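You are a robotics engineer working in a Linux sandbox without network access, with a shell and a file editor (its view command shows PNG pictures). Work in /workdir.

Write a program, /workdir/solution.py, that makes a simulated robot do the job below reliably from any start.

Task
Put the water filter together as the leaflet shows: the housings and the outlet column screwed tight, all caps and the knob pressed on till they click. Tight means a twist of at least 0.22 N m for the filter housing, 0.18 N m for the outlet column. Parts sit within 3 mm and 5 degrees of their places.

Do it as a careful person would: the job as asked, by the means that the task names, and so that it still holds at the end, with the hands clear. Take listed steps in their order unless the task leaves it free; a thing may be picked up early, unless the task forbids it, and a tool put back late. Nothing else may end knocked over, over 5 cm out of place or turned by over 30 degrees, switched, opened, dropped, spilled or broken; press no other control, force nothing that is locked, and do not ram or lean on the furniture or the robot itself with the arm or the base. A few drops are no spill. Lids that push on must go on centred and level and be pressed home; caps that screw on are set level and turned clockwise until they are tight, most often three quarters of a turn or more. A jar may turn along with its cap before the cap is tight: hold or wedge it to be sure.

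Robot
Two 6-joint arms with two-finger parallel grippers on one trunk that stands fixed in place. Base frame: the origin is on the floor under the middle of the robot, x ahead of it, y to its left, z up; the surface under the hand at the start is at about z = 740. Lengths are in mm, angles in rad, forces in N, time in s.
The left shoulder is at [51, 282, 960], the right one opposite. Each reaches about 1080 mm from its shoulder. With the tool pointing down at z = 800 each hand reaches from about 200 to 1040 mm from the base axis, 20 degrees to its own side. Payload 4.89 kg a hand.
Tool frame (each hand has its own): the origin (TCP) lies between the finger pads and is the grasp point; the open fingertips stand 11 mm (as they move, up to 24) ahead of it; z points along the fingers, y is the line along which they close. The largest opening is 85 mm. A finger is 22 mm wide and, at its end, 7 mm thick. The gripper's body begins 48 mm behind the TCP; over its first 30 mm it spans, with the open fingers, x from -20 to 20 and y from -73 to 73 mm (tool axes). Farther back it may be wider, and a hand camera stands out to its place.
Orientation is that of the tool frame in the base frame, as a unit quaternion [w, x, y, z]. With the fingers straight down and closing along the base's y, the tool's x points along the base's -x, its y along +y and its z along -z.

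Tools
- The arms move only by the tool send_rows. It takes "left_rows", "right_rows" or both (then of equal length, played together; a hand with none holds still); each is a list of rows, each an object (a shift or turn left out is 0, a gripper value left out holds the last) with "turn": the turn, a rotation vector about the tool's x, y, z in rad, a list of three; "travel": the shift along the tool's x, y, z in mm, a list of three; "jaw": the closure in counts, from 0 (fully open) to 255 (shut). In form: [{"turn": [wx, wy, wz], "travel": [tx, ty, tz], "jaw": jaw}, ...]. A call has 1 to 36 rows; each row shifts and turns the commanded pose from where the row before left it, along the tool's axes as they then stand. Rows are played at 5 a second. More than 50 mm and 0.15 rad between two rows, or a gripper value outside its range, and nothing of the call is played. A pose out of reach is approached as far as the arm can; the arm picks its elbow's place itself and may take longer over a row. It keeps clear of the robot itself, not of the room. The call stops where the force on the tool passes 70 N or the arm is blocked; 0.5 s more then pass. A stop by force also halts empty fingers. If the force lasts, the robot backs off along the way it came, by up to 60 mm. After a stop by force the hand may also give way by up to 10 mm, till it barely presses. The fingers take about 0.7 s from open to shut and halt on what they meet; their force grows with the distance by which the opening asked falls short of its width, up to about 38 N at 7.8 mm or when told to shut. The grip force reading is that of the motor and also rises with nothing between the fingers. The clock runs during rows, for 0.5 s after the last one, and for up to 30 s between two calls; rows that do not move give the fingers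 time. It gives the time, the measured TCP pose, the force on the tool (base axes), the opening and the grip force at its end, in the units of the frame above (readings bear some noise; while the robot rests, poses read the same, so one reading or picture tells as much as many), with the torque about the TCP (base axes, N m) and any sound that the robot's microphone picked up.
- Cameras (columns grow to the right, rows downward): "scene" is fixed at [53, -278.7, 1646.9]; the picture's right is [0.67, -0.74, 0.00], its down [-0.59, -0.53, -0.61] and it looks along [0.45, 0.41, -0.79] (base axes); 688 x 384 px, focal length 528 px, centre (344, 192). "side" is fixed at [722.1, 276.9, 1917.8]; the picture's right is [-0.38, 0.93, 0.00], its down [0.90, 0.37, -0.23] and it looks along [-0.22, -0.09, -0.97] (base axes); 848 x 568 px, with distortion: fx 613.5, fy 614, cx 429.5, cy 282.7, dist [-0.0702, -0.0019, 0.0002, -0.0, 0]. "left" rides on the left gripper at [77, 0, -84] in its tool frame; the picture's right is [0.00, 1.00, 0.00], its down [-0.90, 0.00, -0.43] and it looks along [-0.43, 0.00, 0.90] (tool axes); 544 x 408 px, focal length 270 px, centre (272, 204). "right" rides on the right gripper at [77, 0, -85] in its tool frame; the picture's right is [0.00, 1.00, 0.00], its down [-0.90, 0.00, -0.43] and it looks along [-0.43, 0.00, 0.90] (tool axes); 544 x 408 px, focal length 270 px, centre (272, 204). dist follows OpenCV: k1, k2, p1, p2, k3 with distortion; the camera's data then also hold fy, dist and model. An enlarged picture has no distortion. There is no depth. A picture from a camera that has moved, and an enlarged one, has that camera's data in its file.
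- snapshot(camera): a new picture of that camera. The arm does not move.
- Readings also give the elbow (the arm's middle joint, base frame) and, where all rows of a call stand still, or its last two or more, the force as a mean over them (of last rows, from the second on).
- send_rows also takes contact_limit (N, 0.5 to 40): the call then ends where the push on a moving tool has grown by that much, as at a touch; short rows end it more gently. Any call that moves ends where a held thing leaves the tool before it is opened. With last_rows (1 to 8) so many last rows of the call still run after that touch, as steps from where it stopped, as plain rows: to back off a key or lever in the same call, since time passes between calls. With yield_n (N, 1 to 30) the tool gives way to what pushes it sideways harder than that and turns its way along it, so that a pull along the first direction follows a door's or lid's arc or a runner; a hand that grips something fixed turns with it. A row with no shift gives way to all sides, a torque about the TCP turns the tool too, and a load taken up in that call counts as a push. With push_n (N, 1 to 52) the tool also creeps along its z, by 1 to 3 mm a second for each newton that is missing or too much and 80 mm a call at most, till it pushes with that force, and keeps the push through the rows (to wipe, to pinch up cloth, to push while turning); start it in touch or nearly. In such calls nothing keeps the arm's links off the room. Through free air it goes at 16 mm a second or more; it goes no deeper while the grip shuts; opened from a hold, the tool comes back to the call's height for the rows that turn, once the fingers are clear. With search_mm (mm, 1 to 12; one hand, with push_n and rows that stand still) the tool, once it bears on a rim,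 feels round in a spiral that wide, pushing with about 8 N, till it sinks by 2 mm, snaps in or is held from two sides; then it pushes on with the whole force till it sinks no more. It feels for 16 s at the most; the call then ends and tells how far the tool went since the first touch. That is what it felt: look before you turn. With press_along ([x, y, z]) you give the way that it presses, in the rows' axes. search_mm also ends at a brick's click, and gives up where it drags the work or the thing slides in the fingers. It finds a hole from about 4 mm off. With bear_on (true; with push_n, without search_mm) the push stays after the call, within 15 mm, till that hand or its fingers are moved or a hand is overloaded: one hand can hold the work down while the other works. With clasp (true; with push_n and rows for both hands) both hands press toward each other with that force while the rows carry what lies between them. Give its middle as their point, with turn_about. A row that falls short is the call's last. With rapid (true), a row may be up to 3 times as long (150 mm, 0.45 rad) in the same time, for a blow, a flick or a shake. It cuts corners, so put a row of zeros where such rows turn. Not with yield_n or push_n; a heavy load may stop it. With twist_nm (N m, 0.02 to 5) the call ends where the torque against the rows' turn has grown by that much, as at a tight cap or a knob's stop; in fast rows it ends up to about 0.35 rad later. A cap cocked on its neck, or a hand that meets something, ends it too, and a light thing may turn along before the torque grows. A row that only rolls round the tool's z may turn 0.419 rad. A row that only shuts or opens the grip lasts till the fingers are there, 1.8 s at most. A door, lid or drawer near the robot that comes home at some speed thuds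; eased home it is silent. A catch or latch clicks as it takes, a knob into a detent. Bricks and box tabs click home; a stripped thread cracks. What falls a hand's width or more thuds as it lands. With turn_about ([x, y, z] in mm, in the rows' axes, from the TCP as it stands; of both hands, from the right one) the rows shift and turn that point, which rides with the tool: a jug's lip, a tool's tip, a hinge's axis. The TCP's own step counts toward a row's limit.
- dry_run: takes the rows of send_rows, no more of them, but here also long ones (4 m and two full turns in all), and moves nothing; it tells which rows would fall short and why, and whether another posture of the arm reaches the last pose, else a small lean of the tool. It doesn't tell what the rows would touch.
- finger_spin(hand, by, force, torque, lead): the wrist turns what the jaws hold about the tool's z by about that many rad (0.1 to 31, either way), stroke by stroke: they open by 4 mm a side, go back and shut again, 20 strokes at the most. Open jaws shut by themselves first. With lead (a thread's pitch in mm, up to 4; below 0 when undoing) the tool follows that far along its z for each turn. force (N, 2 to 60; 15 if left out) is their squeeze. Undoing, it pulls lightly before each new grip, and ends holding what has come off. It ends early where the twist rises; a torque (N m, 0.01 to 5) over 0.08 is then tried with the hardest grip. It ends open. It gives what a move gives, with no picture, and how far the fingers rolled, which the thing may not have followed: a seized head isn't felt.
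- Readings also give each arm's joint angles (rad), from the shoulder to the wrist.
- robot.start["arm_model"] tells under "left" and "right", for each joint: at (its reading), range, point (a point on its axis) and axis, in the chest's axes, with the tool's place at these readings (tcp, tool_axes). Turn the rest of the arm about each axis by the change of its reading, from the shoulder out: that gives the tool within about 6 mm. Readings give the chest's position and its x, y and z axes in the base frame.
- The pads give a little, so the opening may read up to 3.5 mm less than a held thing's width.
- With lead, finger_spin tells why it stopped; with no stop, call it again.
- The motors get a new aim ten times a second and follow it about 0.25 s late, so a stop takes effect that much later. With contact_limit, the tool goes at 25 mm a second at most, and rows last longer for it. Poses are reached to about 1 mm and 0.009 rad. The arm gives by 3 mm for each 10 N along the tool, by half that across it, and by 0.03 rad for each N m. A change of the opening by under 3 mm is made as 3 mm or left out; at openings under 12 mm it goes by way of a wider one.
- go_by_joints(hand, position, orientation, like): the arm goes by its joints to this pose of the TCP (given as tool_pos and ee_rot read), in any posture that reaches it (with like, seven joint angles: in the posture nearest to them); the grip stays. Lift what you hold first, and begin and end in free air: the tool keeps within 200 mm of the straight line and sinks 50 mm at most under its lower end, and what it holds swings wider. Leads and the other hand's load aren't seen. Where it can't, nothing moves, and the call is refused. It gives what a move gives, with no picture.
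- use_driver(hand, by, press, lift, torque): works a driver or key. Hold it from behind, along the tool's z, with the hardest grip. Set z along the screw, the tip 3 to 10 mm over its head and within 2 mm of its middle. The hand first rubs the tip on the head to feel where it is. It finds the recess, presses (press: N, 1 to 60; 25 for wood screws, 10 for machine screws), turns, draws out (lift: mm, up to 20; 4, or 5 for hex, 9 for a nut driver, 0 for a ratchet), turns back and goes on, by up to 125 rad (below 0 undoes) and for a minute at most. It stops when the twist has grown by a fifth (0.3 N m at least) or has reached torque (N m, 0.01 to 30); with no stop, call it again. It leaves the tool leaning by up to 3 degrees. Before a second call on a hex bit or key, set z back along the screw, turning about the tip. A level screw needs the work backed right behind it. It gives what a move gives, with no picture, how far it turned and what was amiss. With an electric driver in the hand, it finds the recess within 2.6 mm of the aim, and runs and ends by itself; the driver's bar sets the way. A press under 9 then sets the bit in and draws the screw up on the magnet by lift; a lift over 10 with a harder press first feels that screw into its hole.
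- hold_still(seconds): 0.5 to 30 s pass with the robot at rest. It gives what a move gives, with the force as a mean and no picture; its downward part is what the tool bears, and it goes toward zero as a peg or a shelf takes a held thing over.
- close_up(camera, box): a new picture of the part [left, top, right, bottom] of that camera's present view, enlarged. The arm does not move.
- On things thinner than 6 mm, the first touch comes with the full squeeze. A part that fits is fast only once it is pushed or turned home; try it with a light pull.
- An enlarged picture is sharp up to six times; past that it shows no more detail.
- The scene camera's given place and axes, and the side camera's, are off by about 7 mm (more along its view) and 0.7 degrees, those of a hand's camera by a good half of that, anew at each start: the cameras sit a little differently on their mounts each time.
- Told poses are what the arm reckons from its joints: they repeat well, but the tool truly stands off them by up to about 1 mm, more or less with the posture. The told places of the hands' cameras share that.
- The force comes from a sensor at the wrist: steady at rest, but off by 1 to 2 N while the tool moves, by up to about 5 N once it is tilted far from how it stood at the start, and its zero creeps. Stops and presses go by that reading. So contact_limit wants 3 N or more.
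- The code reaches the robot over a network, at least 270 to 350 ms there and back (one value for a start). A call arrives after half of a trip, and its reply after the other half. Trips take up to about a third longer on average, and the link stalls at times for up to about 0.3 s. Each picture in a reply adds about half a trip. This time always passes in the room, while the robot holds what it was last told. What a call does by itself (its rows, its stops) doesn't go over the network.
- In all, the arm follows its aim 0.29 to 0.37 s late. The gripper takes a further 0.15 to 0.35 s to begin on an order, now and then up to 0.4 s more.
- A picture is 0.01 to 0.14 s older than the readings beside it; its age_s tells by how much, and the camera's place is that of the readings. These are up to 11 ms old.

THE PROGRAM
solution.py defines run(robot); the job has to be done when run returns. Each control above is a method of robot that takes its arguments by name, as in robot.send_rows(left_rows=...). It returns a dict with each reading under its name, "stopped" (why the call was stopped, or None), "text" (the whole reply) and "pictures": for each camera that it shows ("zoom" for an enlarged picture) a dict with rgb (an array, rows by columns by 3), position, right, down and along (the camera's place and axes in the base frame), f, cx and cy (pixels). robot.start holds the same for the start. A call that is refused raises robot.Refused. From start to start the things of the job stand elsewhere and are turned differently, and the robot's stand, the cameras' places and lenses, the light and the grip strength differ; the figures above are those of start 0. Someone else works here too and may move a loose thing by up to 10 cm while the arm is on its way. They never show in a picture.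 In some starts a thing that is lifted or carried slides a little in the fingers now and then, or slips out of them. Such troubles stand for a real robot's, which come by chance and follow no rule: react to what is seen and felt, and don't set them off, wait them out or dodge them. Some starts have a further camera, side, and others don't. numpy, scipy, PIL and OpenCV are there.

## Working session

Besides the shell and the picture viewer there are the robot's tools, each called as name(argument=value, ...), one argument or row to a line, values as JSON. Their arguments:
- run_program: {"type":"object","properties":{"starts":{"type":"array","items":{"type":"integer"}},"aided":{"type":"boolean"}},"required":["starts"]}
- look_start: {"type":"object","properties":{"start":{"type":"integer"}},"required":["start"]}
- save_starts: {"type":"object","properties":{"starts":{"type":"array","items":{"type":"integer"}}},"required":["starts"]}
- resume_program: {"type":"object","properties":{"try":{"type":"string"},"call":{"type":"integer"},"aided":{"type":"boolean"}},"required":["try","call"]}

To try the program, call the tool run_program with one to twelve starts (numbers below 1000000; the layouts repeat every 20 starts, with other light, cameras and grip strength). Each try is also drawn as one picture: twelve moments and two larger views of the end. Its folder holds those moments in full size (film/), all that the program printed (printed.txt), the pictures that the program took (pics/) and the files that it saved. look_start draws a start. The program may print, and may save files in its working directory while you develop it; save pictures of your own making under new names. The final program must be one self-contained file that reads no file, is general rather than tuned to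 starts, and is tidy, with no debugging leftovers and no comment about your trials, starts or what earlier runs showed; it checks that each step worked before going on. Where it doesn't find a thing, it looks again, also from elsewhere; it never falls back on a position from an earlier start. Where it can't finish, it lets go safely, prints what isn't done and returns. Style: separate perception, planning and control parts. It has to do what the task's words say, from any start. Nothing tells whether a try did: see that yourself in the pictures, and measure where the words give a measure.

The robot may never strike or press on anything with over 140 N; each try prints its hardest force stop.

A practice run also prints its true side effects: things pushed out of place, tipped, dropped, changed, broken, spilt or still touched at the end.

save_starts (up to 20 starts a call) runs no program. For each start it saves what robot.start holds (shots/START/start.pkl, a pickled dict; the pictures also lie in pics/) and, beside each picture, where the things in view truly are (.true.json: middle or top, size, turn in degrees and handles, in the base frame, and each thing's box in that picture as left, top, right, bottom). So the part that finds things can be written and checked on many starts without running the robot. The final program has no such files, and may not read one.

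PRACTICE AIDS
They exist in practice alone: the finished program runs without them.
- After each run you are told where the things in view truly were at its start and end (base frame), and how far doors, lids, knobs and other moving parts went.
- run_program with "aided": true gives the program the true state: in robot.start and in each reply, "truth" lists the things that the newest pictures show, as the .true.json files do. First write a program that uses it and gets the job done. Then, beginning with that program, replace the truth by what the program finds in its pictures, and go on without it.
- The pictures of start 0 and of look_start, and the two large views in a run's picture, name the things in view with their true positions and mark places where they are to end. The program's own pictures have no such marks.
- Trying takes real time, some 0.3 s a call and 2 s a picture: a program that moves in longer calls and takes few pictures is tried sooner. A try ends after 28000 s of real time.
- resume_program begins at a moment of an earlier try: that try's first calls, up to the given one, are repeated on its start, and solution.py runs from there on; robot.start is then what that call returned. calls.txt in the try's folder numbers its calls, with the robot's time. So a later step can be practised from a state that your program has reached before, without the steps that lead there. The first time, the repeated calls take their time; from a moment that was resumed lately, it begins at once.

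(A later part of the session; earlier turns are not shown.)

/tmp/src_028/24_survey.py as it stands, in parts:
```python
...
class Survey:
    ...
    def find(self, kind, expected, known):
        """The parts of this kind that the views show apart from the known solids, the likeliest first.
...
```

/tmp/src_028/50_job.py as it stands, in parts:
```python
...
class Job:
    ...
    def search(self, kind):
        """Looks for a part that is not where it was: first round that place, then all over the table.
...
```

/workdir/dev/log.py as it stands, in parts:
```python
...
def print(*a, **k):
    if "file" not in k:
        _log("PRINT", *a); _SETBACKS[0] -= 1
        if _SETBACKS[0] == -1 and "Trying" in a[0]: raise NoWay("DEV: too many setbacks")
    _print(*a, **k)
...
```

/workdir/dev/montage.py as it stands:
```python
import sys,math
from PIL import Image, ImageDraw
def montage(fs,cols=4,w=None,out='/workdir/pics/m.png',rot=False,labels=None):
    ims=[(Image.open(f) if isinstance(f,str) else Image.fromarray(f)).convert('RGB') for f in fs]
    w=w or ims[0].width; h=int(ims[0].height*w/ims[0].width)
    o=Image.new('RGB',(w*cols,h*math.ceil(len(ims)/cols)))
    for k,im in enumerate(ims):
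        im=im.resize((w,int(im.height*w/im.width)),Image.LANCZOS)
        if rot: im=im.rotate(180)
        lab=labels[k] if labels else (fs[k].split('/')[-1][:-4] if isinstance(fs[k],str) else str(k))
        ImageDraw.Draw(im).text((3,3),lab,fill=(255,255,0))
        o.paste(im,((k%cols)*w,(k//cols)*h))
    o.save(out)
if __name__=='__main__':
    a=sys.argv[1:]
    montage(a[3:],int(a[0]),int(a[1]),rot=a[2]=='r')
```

```bash
cd /workdir && cat > dev/odd.py <<'EOF'
import re,glob,sys
for d in sorted(sum((glob.glob(f'runs/{r}_start*') if 'start' not in r else ['runs/'+r] for r in sys.argv[1:]),[])):
    print('##',d[5:]); step=''
    for l in open(d+'/log.txt'):
        m=re.match(r'c(\d+) t\d+ +(.*)',l)
        if not m: print(l[:200].rstrip()); continue
        t=m.group(2); why=None
        if t.startswith('===='): step=t.split()[2]; continue
        sup=re.search(r'sup ([\d.]+)',t)
        if sup and float(sup.group(1))<0.42: why=t[:110]
        if t.startswith('press') and abs(float(t.split()[1]))>1.2: why=t
        if t.startswith('press') and len(t.split())>2 and float(t.split()[2])>0: why=t
        if t.startswith(('insert False','PRINT Try','PRINT Stop','find_base','NUDGE','take False','SOCKET','inspect')): why=t[:120]
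        if t.startswith(('send_rows','finger_spin')):
            if 'search_mm' in t: why='search_mm '+t[t.find('stopped in'):][30:100]+t[t.find('since the first'):][:45]
            elif re.search('leant|reach|blocked|force on|thud|crack|nothing',t): why=t[:200]
        if t.startswith('held'):
            v=[float(x) for x in re.search(r'd \[([^\]]*)\]',t).group(1).split()]; w=[float(x) for x in re.search(r'turn \[([^\]]*)\]',t).group(1).split()]
            if max(map(abs,v))>2.2 or max(map(abs,w))>4: why=t[:110]
        if why: print('  s%s c%s'%(step,m.group(1)),why)
EOF
python3 dev/odd.py 028
```

```text
## 028_start20
  s1 c82 held  v005 d [3.19 0.59 0.95] turn [-1.74  0.5   5.67] sup 0.66 scale 1.001
  s1 c101 press -0.1 14.0 
  s2 c111 held  v009 d [2.24 0.98 0.08] turn [-0.39 -0.11  4.49] sup 0.65 scale 1.006
  s3 c129 held  v013 d [ 2.37 -0.   -0.81] turn [-0.07 -1.36  5.62] sup 0.95 scale 1.012
  s12 c304 PRINT Trying again: the fingers missed the retainer cap.
  s12 c316 inspect v047 3 [681, 146, 746]/179:0.78 rest [681, 146, 748]/0:0.78
  s14 c372 PRINT Trying again: the housing has slipped out.
  s14 c384 inspect v059 3 [406, 519, 768]/90:0.67 rest [406, 519, 768]/89:0.67
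  s14 c405 held  v065 d [ 0.94  0.71 -2.38] turn [-0.4  -0.61  0.  ] sup 0.66 scale 1.001
  s17 c483 PRINT Trying again: the outlet column has slipped out.
  s17 c497 inspect v077 3 [661, -112, 812]/0:0.71 rest [661, -112, 813]/0:0.71
## 028_start21
  s0 c50 sight v001 [721.59 -70.99 739.86] d [ 1.39 -3.65  0.01] dyaw 0.0 sup 0.10 scale 1.001
  s0 c50 PRINT Trying again: the inlet cap is not where it was.
  s0 c64 inspect v002 3 [666, -1, 748]/0:0.91 rest [666, -1, 749]/0:0.91
  s1 c97 held  v009 d [-0.97  0.62 -0.21] turn [ 0.3   4.56 -5.76] sup 0.86 scale 1.001
  s14 c372 PRINT Trying again: the housing has slipped out.
  s14 c384 inspect v059 3 [419, 411, 768]/90:0.65 rest [419, 411, 768]/89:0.65
  s14 c390 PRINT Trying again: the housing has slipped out.
  s14 c402 inspect v063 3 [413, 410, 768]/90:0.64 rest [413, 410, 768]/89:0.64
  s15 c453 PRINT Trying again: the housing has slipped out.
  s15 c465 inspect v074 3 [574, 491, 768]/90:0.63 rest [574, 491, 768]/89:0.63
  s17 c525 PRINT Trying again: the outlet column has slipped out.
  s17 c538 inspect v087 3 [537, -135, 813]/0:0.67 rest [537, -135, 813]/0:0.67
## 028_start22
## 028_start23
  s3 c117 held  v013 d [-0.08  0.64 -0.82] turn [ 0.99 -4.03  3.17] sup 0.93 scale 1.010
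  s8 c205 PRINT Trying again: the carbon cartridge has slipped out.
  s8 c217 inspect v033 3 [575, 443, 777]/0:0.66 rest [575, 443, 776]/0:0.66
  s9 c245 PRINT Trying again: the resin cartridge has slipped out.
  s9 c257 inspect v041 3 [493, 559, 761]/90:0.80 rest [493, 559, 760]/89:0.80
  s11 c330 press -1.3 0.0 snap
  s17 c525 search_mm  it sank and bears again, or is held from two sides; the commanded possince the first touch': '[2.1, 0.8, -6.9]'} [
## 028_start24
  s2 c100 held  v009 d [-0.98  0.23 -1.5 ] turn [ 4.72  0.24 -0.69] sup 0.84 scale 1.004
  s11 c283 guide v045 d [ 0.4  -0.28 -0.01] alone [-0.16 -0.02  0.24] sup 0.41 scale 1.000
  s13 c329 sight v051 [469.   463.8  740.16] d [0.44 0.27 0.06] dyaw -0.0 sup 0.41 scale 1.003
  s14 c357 PRINT Trying again: the housing has slipped out.
  s14 c369 inspect v055 3 [390, 461, 769]/90:0.57 rest [390, 461, 768]/89:0.57
  s18 c487 guide v077 d [-5.04 -9.59 -0.01] alone [0. 0. 0.] sup 0.13 scale 1.000
  s18 c491 find_base [493.94 195.52 740.  ] -89.49
  s18 c494 guide v079 d [9.29 9.83 0.04] alone [ 0.26 -1.69  0.02] sup 0.02 scale 1.001
  s18 c498 find_base [493.8  195.53 740.  ] -89.52
  s18 c501 guide v081 d [-7.46 -9.01 -0.02] alone [0. 0. 0.] sup 0.11 scale 1.000
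  s18 c505 find_base [493.74 195.68 740.  ] -89.48
  s18 c508 guide v083 d [ 0.7  12.69  0.  ] alone [0. 0. 0.] sup 0.03 scale 1.000
  s18 c512 find_base [493.92 195.61 740.  ] -89.48
  s18 c512 PRINT Trying again: the spout does not go on.
  s19 c556 search_mm it sank and bears again, or is held from two sides; the commanded posesince the first touch': '[-0.3, -1.0, 0.3]'} 
## 028_start25
  s11 c274 guide v045 d [-0.42 -0.36  0.09] alone [0.05 1.22 0.04] sup 0.40 scale 1.003
  s15 c379 sight v059 [529.16 424.38 768.5 ] d [-9.75  6.25 -0.  ] dyaw -2.4 sup 0.04 scale 1.000
  s15 c379 PRINT Trying again: the housing is not where it was.
  s15 c391 inspect v060 3 [409, 435, 769]/90:0.73 rest [409, 435, 768]/89:0.73
  s16 c456 insert False foot 47.7 rest 43.0
  s16 c478 press -0.2 14.0 
## 028_start26
  s2 c101 held  v009 d [-0.47  1.44 -2.37] turn [ 1.41  9.35 -1.41] sup 0.86 scale 1.003
## 028_start27
  s1 c81 held  v005 d [-0.99  1.36 -0.53] turn [ 1.76  3.02 -4.54] sup 0.83 scale 1.004
  s2 c127 press 0.0 14.0 
  s3 c138 held  v013 d [0.82 2.26 0.18] turn [-0.11 -0.38  2.53] sup 0.87 scale 1.005
  s10 c280 PRINT Trying again: the fingers missed the retainer cap.
  s10 c294 inspect v041 3 [738, -79, 747]/179:0.82 rest [738, -79, 748]/0:0.82
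  s10 c303 guide v046 d [-0.02  0.53  0.22] alone [ 0.05 -0.02  0.01] sup 0.41 scale 1.006
  s12 c344 guide v052 d [-1.46  0.73 -0.01] alone [-0.88  0.32  0.6 ] sup 0.33 scale 1.000
  s13 c361 sight v053 [533.45 526.14 768.65] d [-0.31  0.83  0.14] dyaw -0.0 sup 0.26 scale 1.003
  s13 c361 PRINT Trying again: the housing is not where it was.
  s13 c373 inspect v054 3 [485, 495, 769]/90:0.49 rest [485, 495, 768]/89:0.49
  s13 c397 inspect v057 3 [485, 495, 770]/90:0.47 rest [485, 495, 768]/89:0.47
  s13 c399 sight v060 [533.57 525.98 768.57] d [0.65 0.38 0.17] dyaw -0.3 sup 0.31 scale 1.004
  s14 c449 sight v067 [367.62 500.81 740.42] d [ 0.75  0.84 -0.03] dyaw 0.0 sup 0.39 scale 0.998
## 028_start28
  s18 c481 guide v073 d [-5.2  -9.43 -0.  ] alone [0. 0. 0.] sup 0.11 scale 1.000
  s18 c486 find_base [550.99 139.62 740.  ] -91.45
  s18 c490 guide v075 d [12.2   9.04  0.02] alone [0. 0. 0.] sup 0.02 scale 1.000
  s18 c495 find_base [551.15 139.6  740.  ] -91.61
  s18 c499 guide v077 d [-4.92 -9.22 -0.01] alone [0. 0. 0.] sup 0.11 scale 1.000
  s18 c504 find_base [551.06 139.44 740.  ] -91.55
  s18 c508 guide v079 d [-2.56 -9.14 -0.05] alone [0. 0. 0.] sup 0.14 scale 0.999
  s18 c513 find_base [551.27 139.55 740.  ] -91.59
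  s18 c514 PRINT Trying again: the spout does not go on.
  s18 c517 held  v081 d [-1.02 -0.41  0.3 ] turn [ 0.03 -4.11  0.04] sup 0.74 scale 1.005
## 028_start29
  s1 c85 held  v005 d [-0.6   1.18 -0.71] turn [ 0.4   5.6  -5.72] sup 0.85 scale 1.007
  s15 c396 held  v060 d [-6.5   0.25 12.14] turn [-0.23 -8.35  0.02] sup 0.57 scale 1.000
  s18 c474 PRINT Trying again: the spout has slipped out.
  s18 c488 inspect v072 3 [630, -125, 750]/1:0.61 rest [630, -125, 750]/0:0.61
```

```bash
cd /workdir && python3 dev/montage.py 3 500 n runs/028_start27/v053*.jpg runs/028_start27/v060*.jpg runs/028_start27/v052*.jpg runs/028_start27/v067*.jpg runs/028_start25/v045*.jpg runs/028_start24/v051*.jpg; sed -n '/STEP 16/,/STEP 17/p' runs/028_start25/log.txt | cut -c1-200; sed -n '/STEP 17/,/STEP 18/p' runs/028_start23/log.txt | cut -c1-260
```

```text
c441 t1098 ==== STEP 16 outlet washer real 2503 cpu 66 rss 452
c441 t1098 outlet washer 146.0 left  [379. -38. 778.] -60/-0 48.0 -> [504. -88. 794.] 60/-0 cost 0.4 real 2503
c443 t1103    sight v070 [378.54 -37.08 756.04] d [-0.26  0.66  0.04] dyaw -0.0 sup 0.98 scale 1.002
c449 t1114    take True 24.8 5.5
c451 t1118    held  v071 d [0.09 1.07 0.83] turn [-0.83 -1.74 -0.  ] sup 0.88 scale 0.989
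c452 t1118    guide v072 d [-0.17 -0.29  0.51] alone [0. 0. 0.] sup 0.71 scale 1.012
c456 t1126       send_rows {'contact_limit': 7.0} {'stopped': 'touch'} [504.5, -88.8, 811.3] F [-0.9, 1.3, -0.4] open 26.5
c456 t1126    insert False foot 47.7 rest 43.0
c459 t1135    held  v073 d [-1.25 -1.28 -0.69] turn [ 0.38 -1.73 -0.  ] sup 0.51 scale 1.029
c460 t1135    guide v074 d [0.86 1.38 0.52] alone [0. 0. 0.] sup 0.77 scale 1.013
c468 t1148       send_rows {'contact_limit': 7.0} {'stopped': 'touch'} [506.5, -87.0, 806.4] F [-0.4, 0.8, -0.9] open 26.9
c468 t1148    insert True foot 44.3 rest 43.0
c472 t1154    seated v075 d [ 0.54 -0.51 13.02] turn [ -12.75  -14.29 -174.56] sup 0.72 scale 1.000
c474 t1159       send_rows {'contact_limit': 5.0} {'stopped': 'touch'} [492.5, -101.3, 819.9] F [-0.6, 0.2, -0.1] open 0.0
c475 t1162       send_rows {'push_n': 14.0} {} [493.1, -101.4, 800.8] F [-4.4, 3.4, 13.7] open 0.0
c477 t1164       send_rows {'contact_limit': 5.0} {'stopped': 'touch'} [493.1, -101.4, 800.9] F [-1.6, 0.8, 0.4] open 0.0
c478 t1166    press -0.2 14.0 
c478 t1166 ==== STEP 17 outlet column real 2684 cpu 68 rss 452
c505 t1288 ==== STEP 17 outlet column real 2679 cpu 72 rss 425
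c505 t1288 outlet column 146.0 right  [ 764. -133.  857.] 15/0 46.5 -> [617.  13. 894.] 30/-0 cost 0.4 real 2679
c508 t1298    sight v082 [ 764.22 -130.3   740.22] d [0.61 2.26 0.25] dyaw -0.0 sup 0.68 scale 1.011
c513 t1310    take True 26.9 26.4
c515 t1312    held  v083 d [-1.8  -0.47 -1.62] turn [ 0.54 -0.84 -0.  ] sup 0.64 scale 1.016
c516 t1312    guide v084 d [1.05 0.62 0.27] alone [0. 0. 0.] sup 0.69 scale 1.012
c524 t1326       send_rows {'contact_limit': 7.0} {'stopped': 'touch'} [617.7, 12.6, 906.1] F [0.5, 0.1, 1.0] open 26.9
c525 t1345       send_rows {'push_n': 10.0, 'search_mm': 3} {'stopped': 'stopped in row 5 (right hand): it sank and bears again, or is held from two sides; the commanded pose is now the measured one', 'the right tool went since the first touch': '[2.1, 0.8, -6
c525 t1345    insert True foot 43.9 rest 45.0
c526 t1412       finger_spin {'hand': 'right', 'by': 30.0, 'force': 25, 'torque': 0.3, 'lead': 1.45} {'fingers rolled': '18.326', 'strokes': '7'} [618.9, 12.7, 894.2] F [-0.4, -0.3, 0.8] open 40.0
c527 t1442       finger_spin {'hand': 'right', 'by': 5.0, 'force': 25, 'torque': 0.3, 'lead': 1.45} {'fingers rolled': '4.992', 'strokes': '3'} [619.0, 12.5, 893.3] F [-0.6, -0.4, 0.5] open 40.8
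c528 t1469       finger_spin {'hand': 'right', 'by': 5.0, 'force': 25, 'torque': 0.3, 'lead': 1.45} {'stopped': 'the twist at the wrist rose to the torque asked for', 'fingers rolled': '1.937', 'strokes': '3'} [618.5, 13.3, 893.4] F [-0.5, -0.4, 0.8] open 40.8
c531 t1475       send_rows {'contact_limit': 5.0} {'stopped': 'touch'} [618.6, 13.1, 947.5] F [-0.3, -0.8, 1.5] open 0.0
c532 t1476    press 0.4 0.0 
c532 t1476 ==== STEP 18 spout real 3364 cpu 74 rss 425
```

View /workdir/pics/m.png

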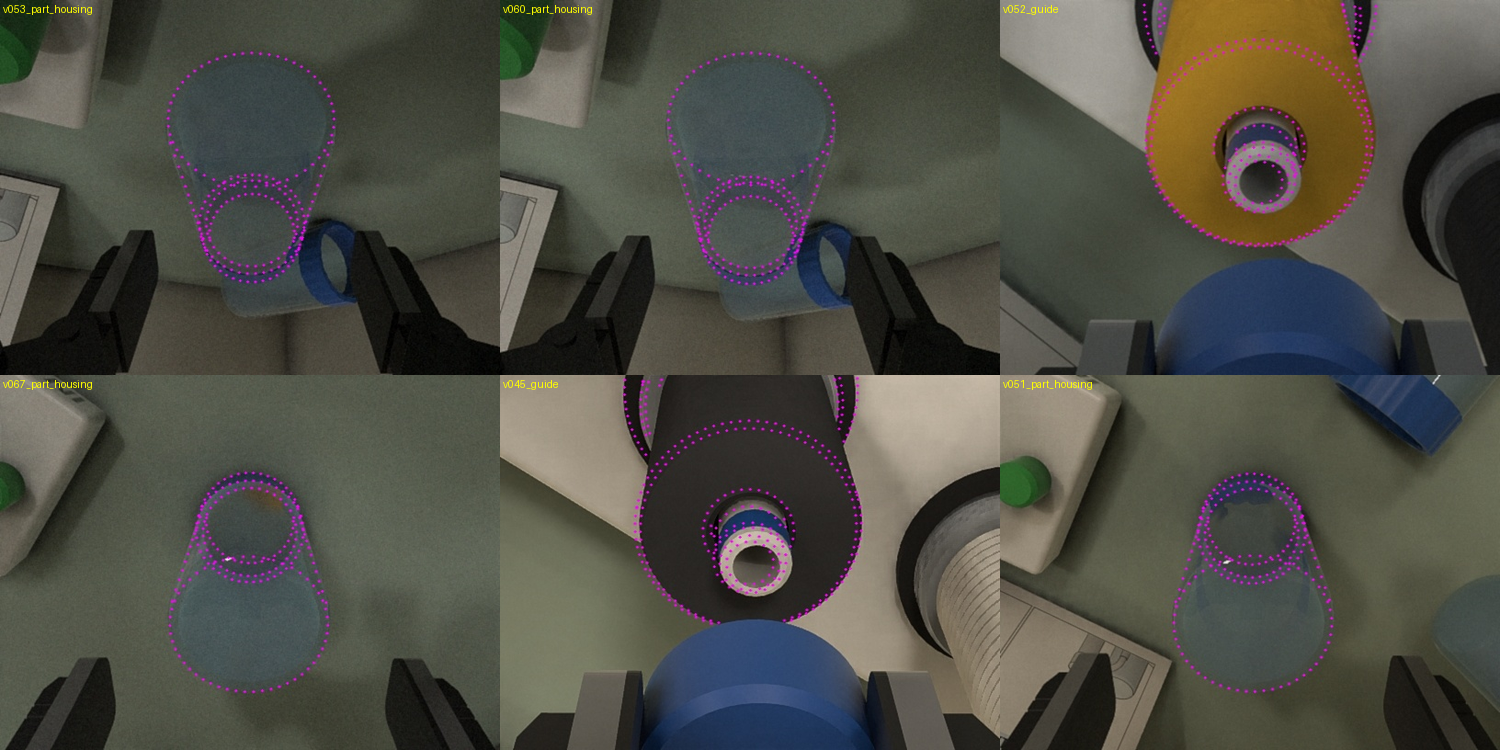

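```bash
cd /workdir && cat > dev/sup.py <<'EOF'
import re,glob,sys,collections,os
D=collections.defaultdict(list)
for d in sorted(sum((glob.glob(f'runs/{r}_start*') for r in sys.argv[1:]),[])):
    if not os.path.exists(d+'/log.txt'): continue
    names={f.split('/')[-1][:4]:f.split('/')[-1][5:-4] for f in glob.glob(d+'/v*.jpg')}; cur=''
    for l in open(d+'/log.txt'):
        m=re.search(r'STEP \d+ (\D+) real',l)
        if m: cur=m.group(1)
        m=re.search(r' (sight|held|guide|seated) +(v\d+).*sup ([\d.]+)',l)
        if m: D[names.get(m.group(2),'?')+('_'+cur if m.group(1)=='guide' else '')].append((float(m.group(3)),d[5:].replace('start','')+':'+m.group(2)))
for k in sorted(D):
    v=sorted(D[k]); print('%-28s n%3d med %.2f'%(k,len(v),v[len(v)//2][0]),' '.join('%.2f'%s for s,_ in v[:9]),'|',*[w for s,w in v if 0.15<s<0.38][:4])
EOF
python3 dev/sup.py 025 027 028
```

```text
guide_carbon cartridge       n 26 med 0.68 0.55 0.58 0.60 0.60 0.61 0.62 0.63 0.63 0.65 |
guide_housing                n 71 med 0.61 0.46 0.47 0.50 0.50 0.52 0.52 0.53 0.53 0.54 |
guide_inlet cap              n 25 med 0.83 0.73 0.74 0.75 0.75 0.79 0.79 0.79 0.80 0.80 |
guide_knob                   n 25 med 0.65 0.50 0.54 0.54 0.55 0.57 0.60 0.60 0.60 0.62 |
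guide_outlet column          n 28 med 0.80 0.66 0.69 0.71 0.72 0.72 0.72 0.74 0.75 0.75 |
guide_outlet washer          n 30 med 0.65 0.58 0.59 0.59 0.59 0.60 0.61 0.61 0.62 0.64 |
guide_resin cartridge        n 22 med 0.68 0.60 0.61 0.62 0.64 0.65 0.65 0.66 0.66 0.66 |
guide_retainer cap           n 73 med 0.54 0.33 0.39 0.40 0.40 0.41 0.41 0.41 0.44 0.44 | 028_27:v052
guide_riser pipe             n 74 med 0.69 0.35 0.54 0.57 0.58 0.58 0.59 0.59 0.59 0.59 | 027_3:v039
guide_seal                   n 76 med 0.69 0.52 0.54 0.55 0.56 0.57 0.57 0.59 0.59 0.59 |
guide_sediment cartridge     n 28 med 0.70 0.49 0.50 0.52 0.63 0.64 0.64 0.66 0.66 0.67 |
guide_spout                  n 43 med 0.65 0.00 0.00 0.00 0.00 0.00 0.01 0.02 0.02 0.03 | 025_14:v079
held_carbon_cartridge        n 34 med 0.61 0.51 0.55 0.56 0.56 0.56 0.57 0.57 0.58 0.59 |
held_housing                 n170 med 0.63 0.02 0.30 0.37 0.41 0.42 0.44 0.45 0.46 0.46 | 027_3:v098 025_14:v064
held_inlet_cap               n 32 med 0.77 0.54 0.66 0.70 0.70 0.72 0.73 0.73 0.73 0.73 |
held_knob                    n 25 med 0.77 0.68 0.73 0.73 0.74 0.75 0.75 0.76 0.76 0.77 |
held_outlet_column           n 38 med 0.75 0.59 0.60 0.64 0.66 0.66 0.67 0.67 0.68 0.69 |
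held_outlet_washer           n 32 med 0.58 0.42 0.48 0.50 0.51 0.52 0.52 0.52 0.53 0.54 |
held_resin_cartridge         n 26 med 0.69 0.50 0.59 0.65 0.65 0.65 0.66 0.66 0.66 0.66 |
held_retainer_cap            n 76 med 0.84 0.50 0.72 0.76 0.77 0.78 0.78 0.78 0.79 0.80 |
held_riser_pipe              n 78 med 0.76 0.60 0.61 0.62 0.66 0.67 0.67 0.67 0.68 0.69 |
held_seal                    n 94 med 0.90 0.51 0.53 0.55 0.60 0.65 0.66 0.73 0.74 0.75 |
held_sediment_cartridge      n 29 med 0.62 0.41 0.47 0.47 0.51 0.56 0.57 0.58 0.59 0.60 |
held_spout                   n 51 med 0.69 0.50 0.52 0.55 0.57 0.58 0.59 0.60 0.61 0.63 |
part_carbon_cartridge        n 41 med 0.70 0.60 0.61 0.62 0.64 0.65 0.66 0.66 0.66 0.66 |
part_housing                 n209 med 0.57 0.04 0.04 0.05 0.06 0.07 0.10 0.14 0.16 0.26 | 027_6:v075 028_27:v053 028_27:v060 027_10:v075
part_inlet_cap               n 45 med 0.84 0.10 0.20 0.23 0.24 0.56 0.59 0.59 0.68 0.74 | 027_1:v020 027_8:v020 027_8:v024
part_knob                    n 33 med 0.74 0.46 0.61 0.63 0.66 0.67 0.68 0.69 0.70 0.70 |
part_outlet_column           n 46 med 0.74 0.64 0.66 0.66 0.67 0.67 0.68 0.68 0.68 0.68 |
part_outlet_washer           n 39 med 0.98 0.91 0.93 0.94 0.95 0.96 0.97 0.97 0.97 0.97 |
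part_resin_cartridge         n 31 med 0.73 0.64 0.65 0.67 0.70 0.70 0.70 0.71 0.71 0.71 |
part_retainer_cap            n 90 med 0.81 0.03 0.61 0.63 0.68 0.71 0.72 0.72 0.73 0.74 |
part_riser_pipe              n 88 med 0.74 0.60 0.60 0.62 0.66 0.66 0.67 0.68 0.68 0.68 |
part_seal                    n207 med 0.92 0.24 0.31 0.32 0.32 0.32 0.32 0.32 0.33 0.33 | 027_0:v021 027_5:v040 027_5:v027 027_5:v033
part_sediment_cartridge      n 31 med 0.69 0.13 0.58 0.62 0.63 0.64 0.65 0.65 0.66 0.66 |
part_spout                   n 42 med 0.78 0.61 0.63 0.68 0.68 0.70 0.71 0.71 0.72 0.73 |
seated_carbon_cartridge      n 26 med 0.73 0.59 0.68 0.70 0.70 0.71 0.71 0.72 0.72 0.72 |
seated_outlet_washer         n 29 med 0.94 0.30 0.32 0.72 0.84 0.87 0.90 0.90 0.91 0.92 | 027_3:v119 027_9:v133
seated_resin_cartridge       n 22 med 0.77 0.68 0.73 0.75 0.75 0.76 0.76 0.76 0.77 0.77 |
seated_riser_pipe            n 74 med 0.80 0.70 0.70 0.71 0.72 0.73 0.73 0.73 0.74 0.74 |
seated_seal                  n 76 med 0.77 0.38 0.55 0.62 0.66 0.68 0.68 0.69 0.69 0.69 |
seated_sediment_cartridge    n 28 med 0.67 0.19 0.30 0.42 0.58 0.59 0.59 0.61 0.64 0.65 | 027_3:v054 027_3:v053
seated_spout                 n 26 med 0.77 0.53 0.54 0.60 0.62 0.63 0.64 0.67 0.72 0.72 |
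```

```bash
cd /workdir && python3 dev/montage.py 3 500 n runs/027_start3/v119*.jpg runs/027_start9/v133*.jpg runs/027_start3/v053*.jpg runs/027_start3/v054*.jpg runs/027_start3/v098*.jpg runs/027_start5/v040*.jpg; grep -A7 -E "seated v119" runs/027_start3/log.txt | cut -c1-180;  grep -A7 -E "seated v133" runs/027_start9/log.txt | cut -c1-180; grep -B6 -A22 -E "seated v053" runs/027_start3/log.txt | cut -c1-180
```

```text
c695 t1531    seated v119 d [-0.4   0.26 10.88] turn [ 11.2   -3.09 172.47] sup 0.30 scale 1.000
c701 t1540    guesses outlet washer [606, -10, 773]/178:0.85 [488, -278, 787]/34:0.00
c707 t1556    inspect v120 3 [606, -10, 775]/179:0.88 rest [606, -10, 774]/0:0.88
c707 t1556 outlet washer 146.0 left  [606. -10. 796.] 30/0 48.0 -> [618.  15. 796.] -30/0 cost 0.3 real 2231
c709 t1562    sight v123 [605.55 -10.23 772.05] d [-0.1  -0.04  0.05] dyaw 0.0 sup 0.93 scale 1.002
c714 t1572    take True 25.9 1.1
c716 t1574    held  v124 d [-0.43  0.29 -0.22] turn [-0.04 -0.57 -0.  ] sup 0.53 scale 1.002
c717 t1574    guide v125 d [-0.21  0.19  0.36] alone [0. 0. 0.] sup 0.61 scale 1.009
c891 t2184    seated v133 d [-0.29 -0.27 13.56] turn [ 11.76  10.4  177.76] sup 0.32 scale 1.001
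c893 t2190       send_rows {'contact_limit': 5.0} {'stopped': 'touch'} [587.1, 107.5, 821.2] F [-0.6, -0.6, -0.2] open 0.0
c894 t2193       send_rows {'push_n': 14.0} {} [587.4, 107.7, 802.0] F [-5.6, -4.7, 14.6] open 0.0
c896 t2196       send_rows {'contact_limit': 5.0} {'stopped': 'touch'} [587.4, 107.7, 802.1] F [-1.2, -1.1, 1.2] open 0.0
c897 t2197    press 1.0 14.0 
c897 t2197 ==== STEP 17 outlet column real 3483 cpu 352 rss 444
c897 t2197 outlet column 146.0 left  [773. -26. 857.] -30/0 46.5 -> [602. 120. 894.] -15/0 cost 0.4 real 3483
c900 t2206    TRUE outlet washer (602.0, 120.0, 774.0) 0 yaw -108.0
c376 t704    press 9.7 14.0 
c376 t704 PRINT Trying again: the sediment cartridge is not home.
c378 t706    TRUE sediment cartridge (591.0, 258.0, 833.0) 6 yaw 72.0
c378 t706    TRUE housing seal (593.0, 261.0, 793.0) 7 yaw -151.0
c378 t706    TRUE housing seal (543.0, 247.0, 791.0) 0 yaw -79.0
c378 t706    TRUE riser pipe (590.0, 258.0, 824.0) 4 yaw -94.0
c378 t706    seated v053 d [-0.08  0.12 12.35] turn [-0.31 -0.   -0.  ] sup 0.30 scale 1.000
c382 t714       send_rows {'contact_limit': 5.0} {'stopped': 'touch'} [589.1, 240.0, 894.3] F [0.7, -0.1, 2.6] open 0.0
c383 t717       send_rows {'push_n': 14.0} {} [589.8, 239.2, 893.5] F [2.5, -0.5, 14.3] open 0.0
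c385 t720       send_rows {'contact_limit': 5.0} {'stopped': 'touch'} [589.0, 239.6, 894.3] F [0.5, 1.0, 1.4] open 0.0
c386 t721    press 9.2 14.0 
c386 t721 PRINT Trying again: the sediment cartridge is not home.
c388 t723    TRUE sediment cartridge (591.0, 259.0, 833.0) 5 yaw 72.0
c388 t723    TRUE housing seal (592.0, 262.0, 791.0) 12 yaw -151.0
c388 t723    TRUE housing seal (543.0, 247.0, 791.0) 1 yaw -79.0
c388 t723    seated v054 d [ 0.56 -1.92  1.6 ] turn [-0.35 -0.52 -0.  ] sup 0.19 scale 0.997
c394 t732    guesses sediment cartridge [613, 303, 769]/64:0.36 [552, 298, 762]/115:0.35 [625, 205, 767]/93:0.24 [466, 158, 768]/98:0.24
c400 t756    inspect v055 3 [613, 299, 767]/62:0.14 rest [613, 299, 767]/62:0.14
c406 t776    inspect v058 3 [556, 297, 761]/115:0.19 rest [556, 297, 761]/64:0.19
c412 t794    inspect v061 3 [630, 204, 766]/88:0.10 rest [630, 204, 766]/89:0.10
c429 t827    guesses sediment cartridge [613, 305, 762]/68:0.32 [434, 343, 750]/108:0.31 [588, 13, 762]/60:0.25 [625, 207, 764]/88:0.23
c436 t859    inspect v064 3 [617, 306, 759]/60:0.13 rest [617, 306, 759]/60:0.13
c442 t879    inspect v067 3 [438, 344, 749]/111:0.15 rest [438, 344, 749]/68:0.15
c448 t898    inspect v070 3 [588, 16, 765]/125:0.13 rest [588, 16, 765]/54:0.13
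c448 t898 ==== FAILED the sediment cartridge is not to be seen
c448 t898 ==== STEP 8 carbon cartridge real 1280 cpu 99 rss 424
c448 t898 carbon cartridge -14.0 left  [570. 451. 808.] 15/-0 60.0 -> [599. 173. 857.] -15/0 cost 0.0 real 1280
c450 t906    sight v073 [569.75 450.85 739.85] d [-0.57 -0.3  -0.09] dyaw 0.0 sup 0.72 scale 0.996
c455 t915    take True 38.4 23.8
```

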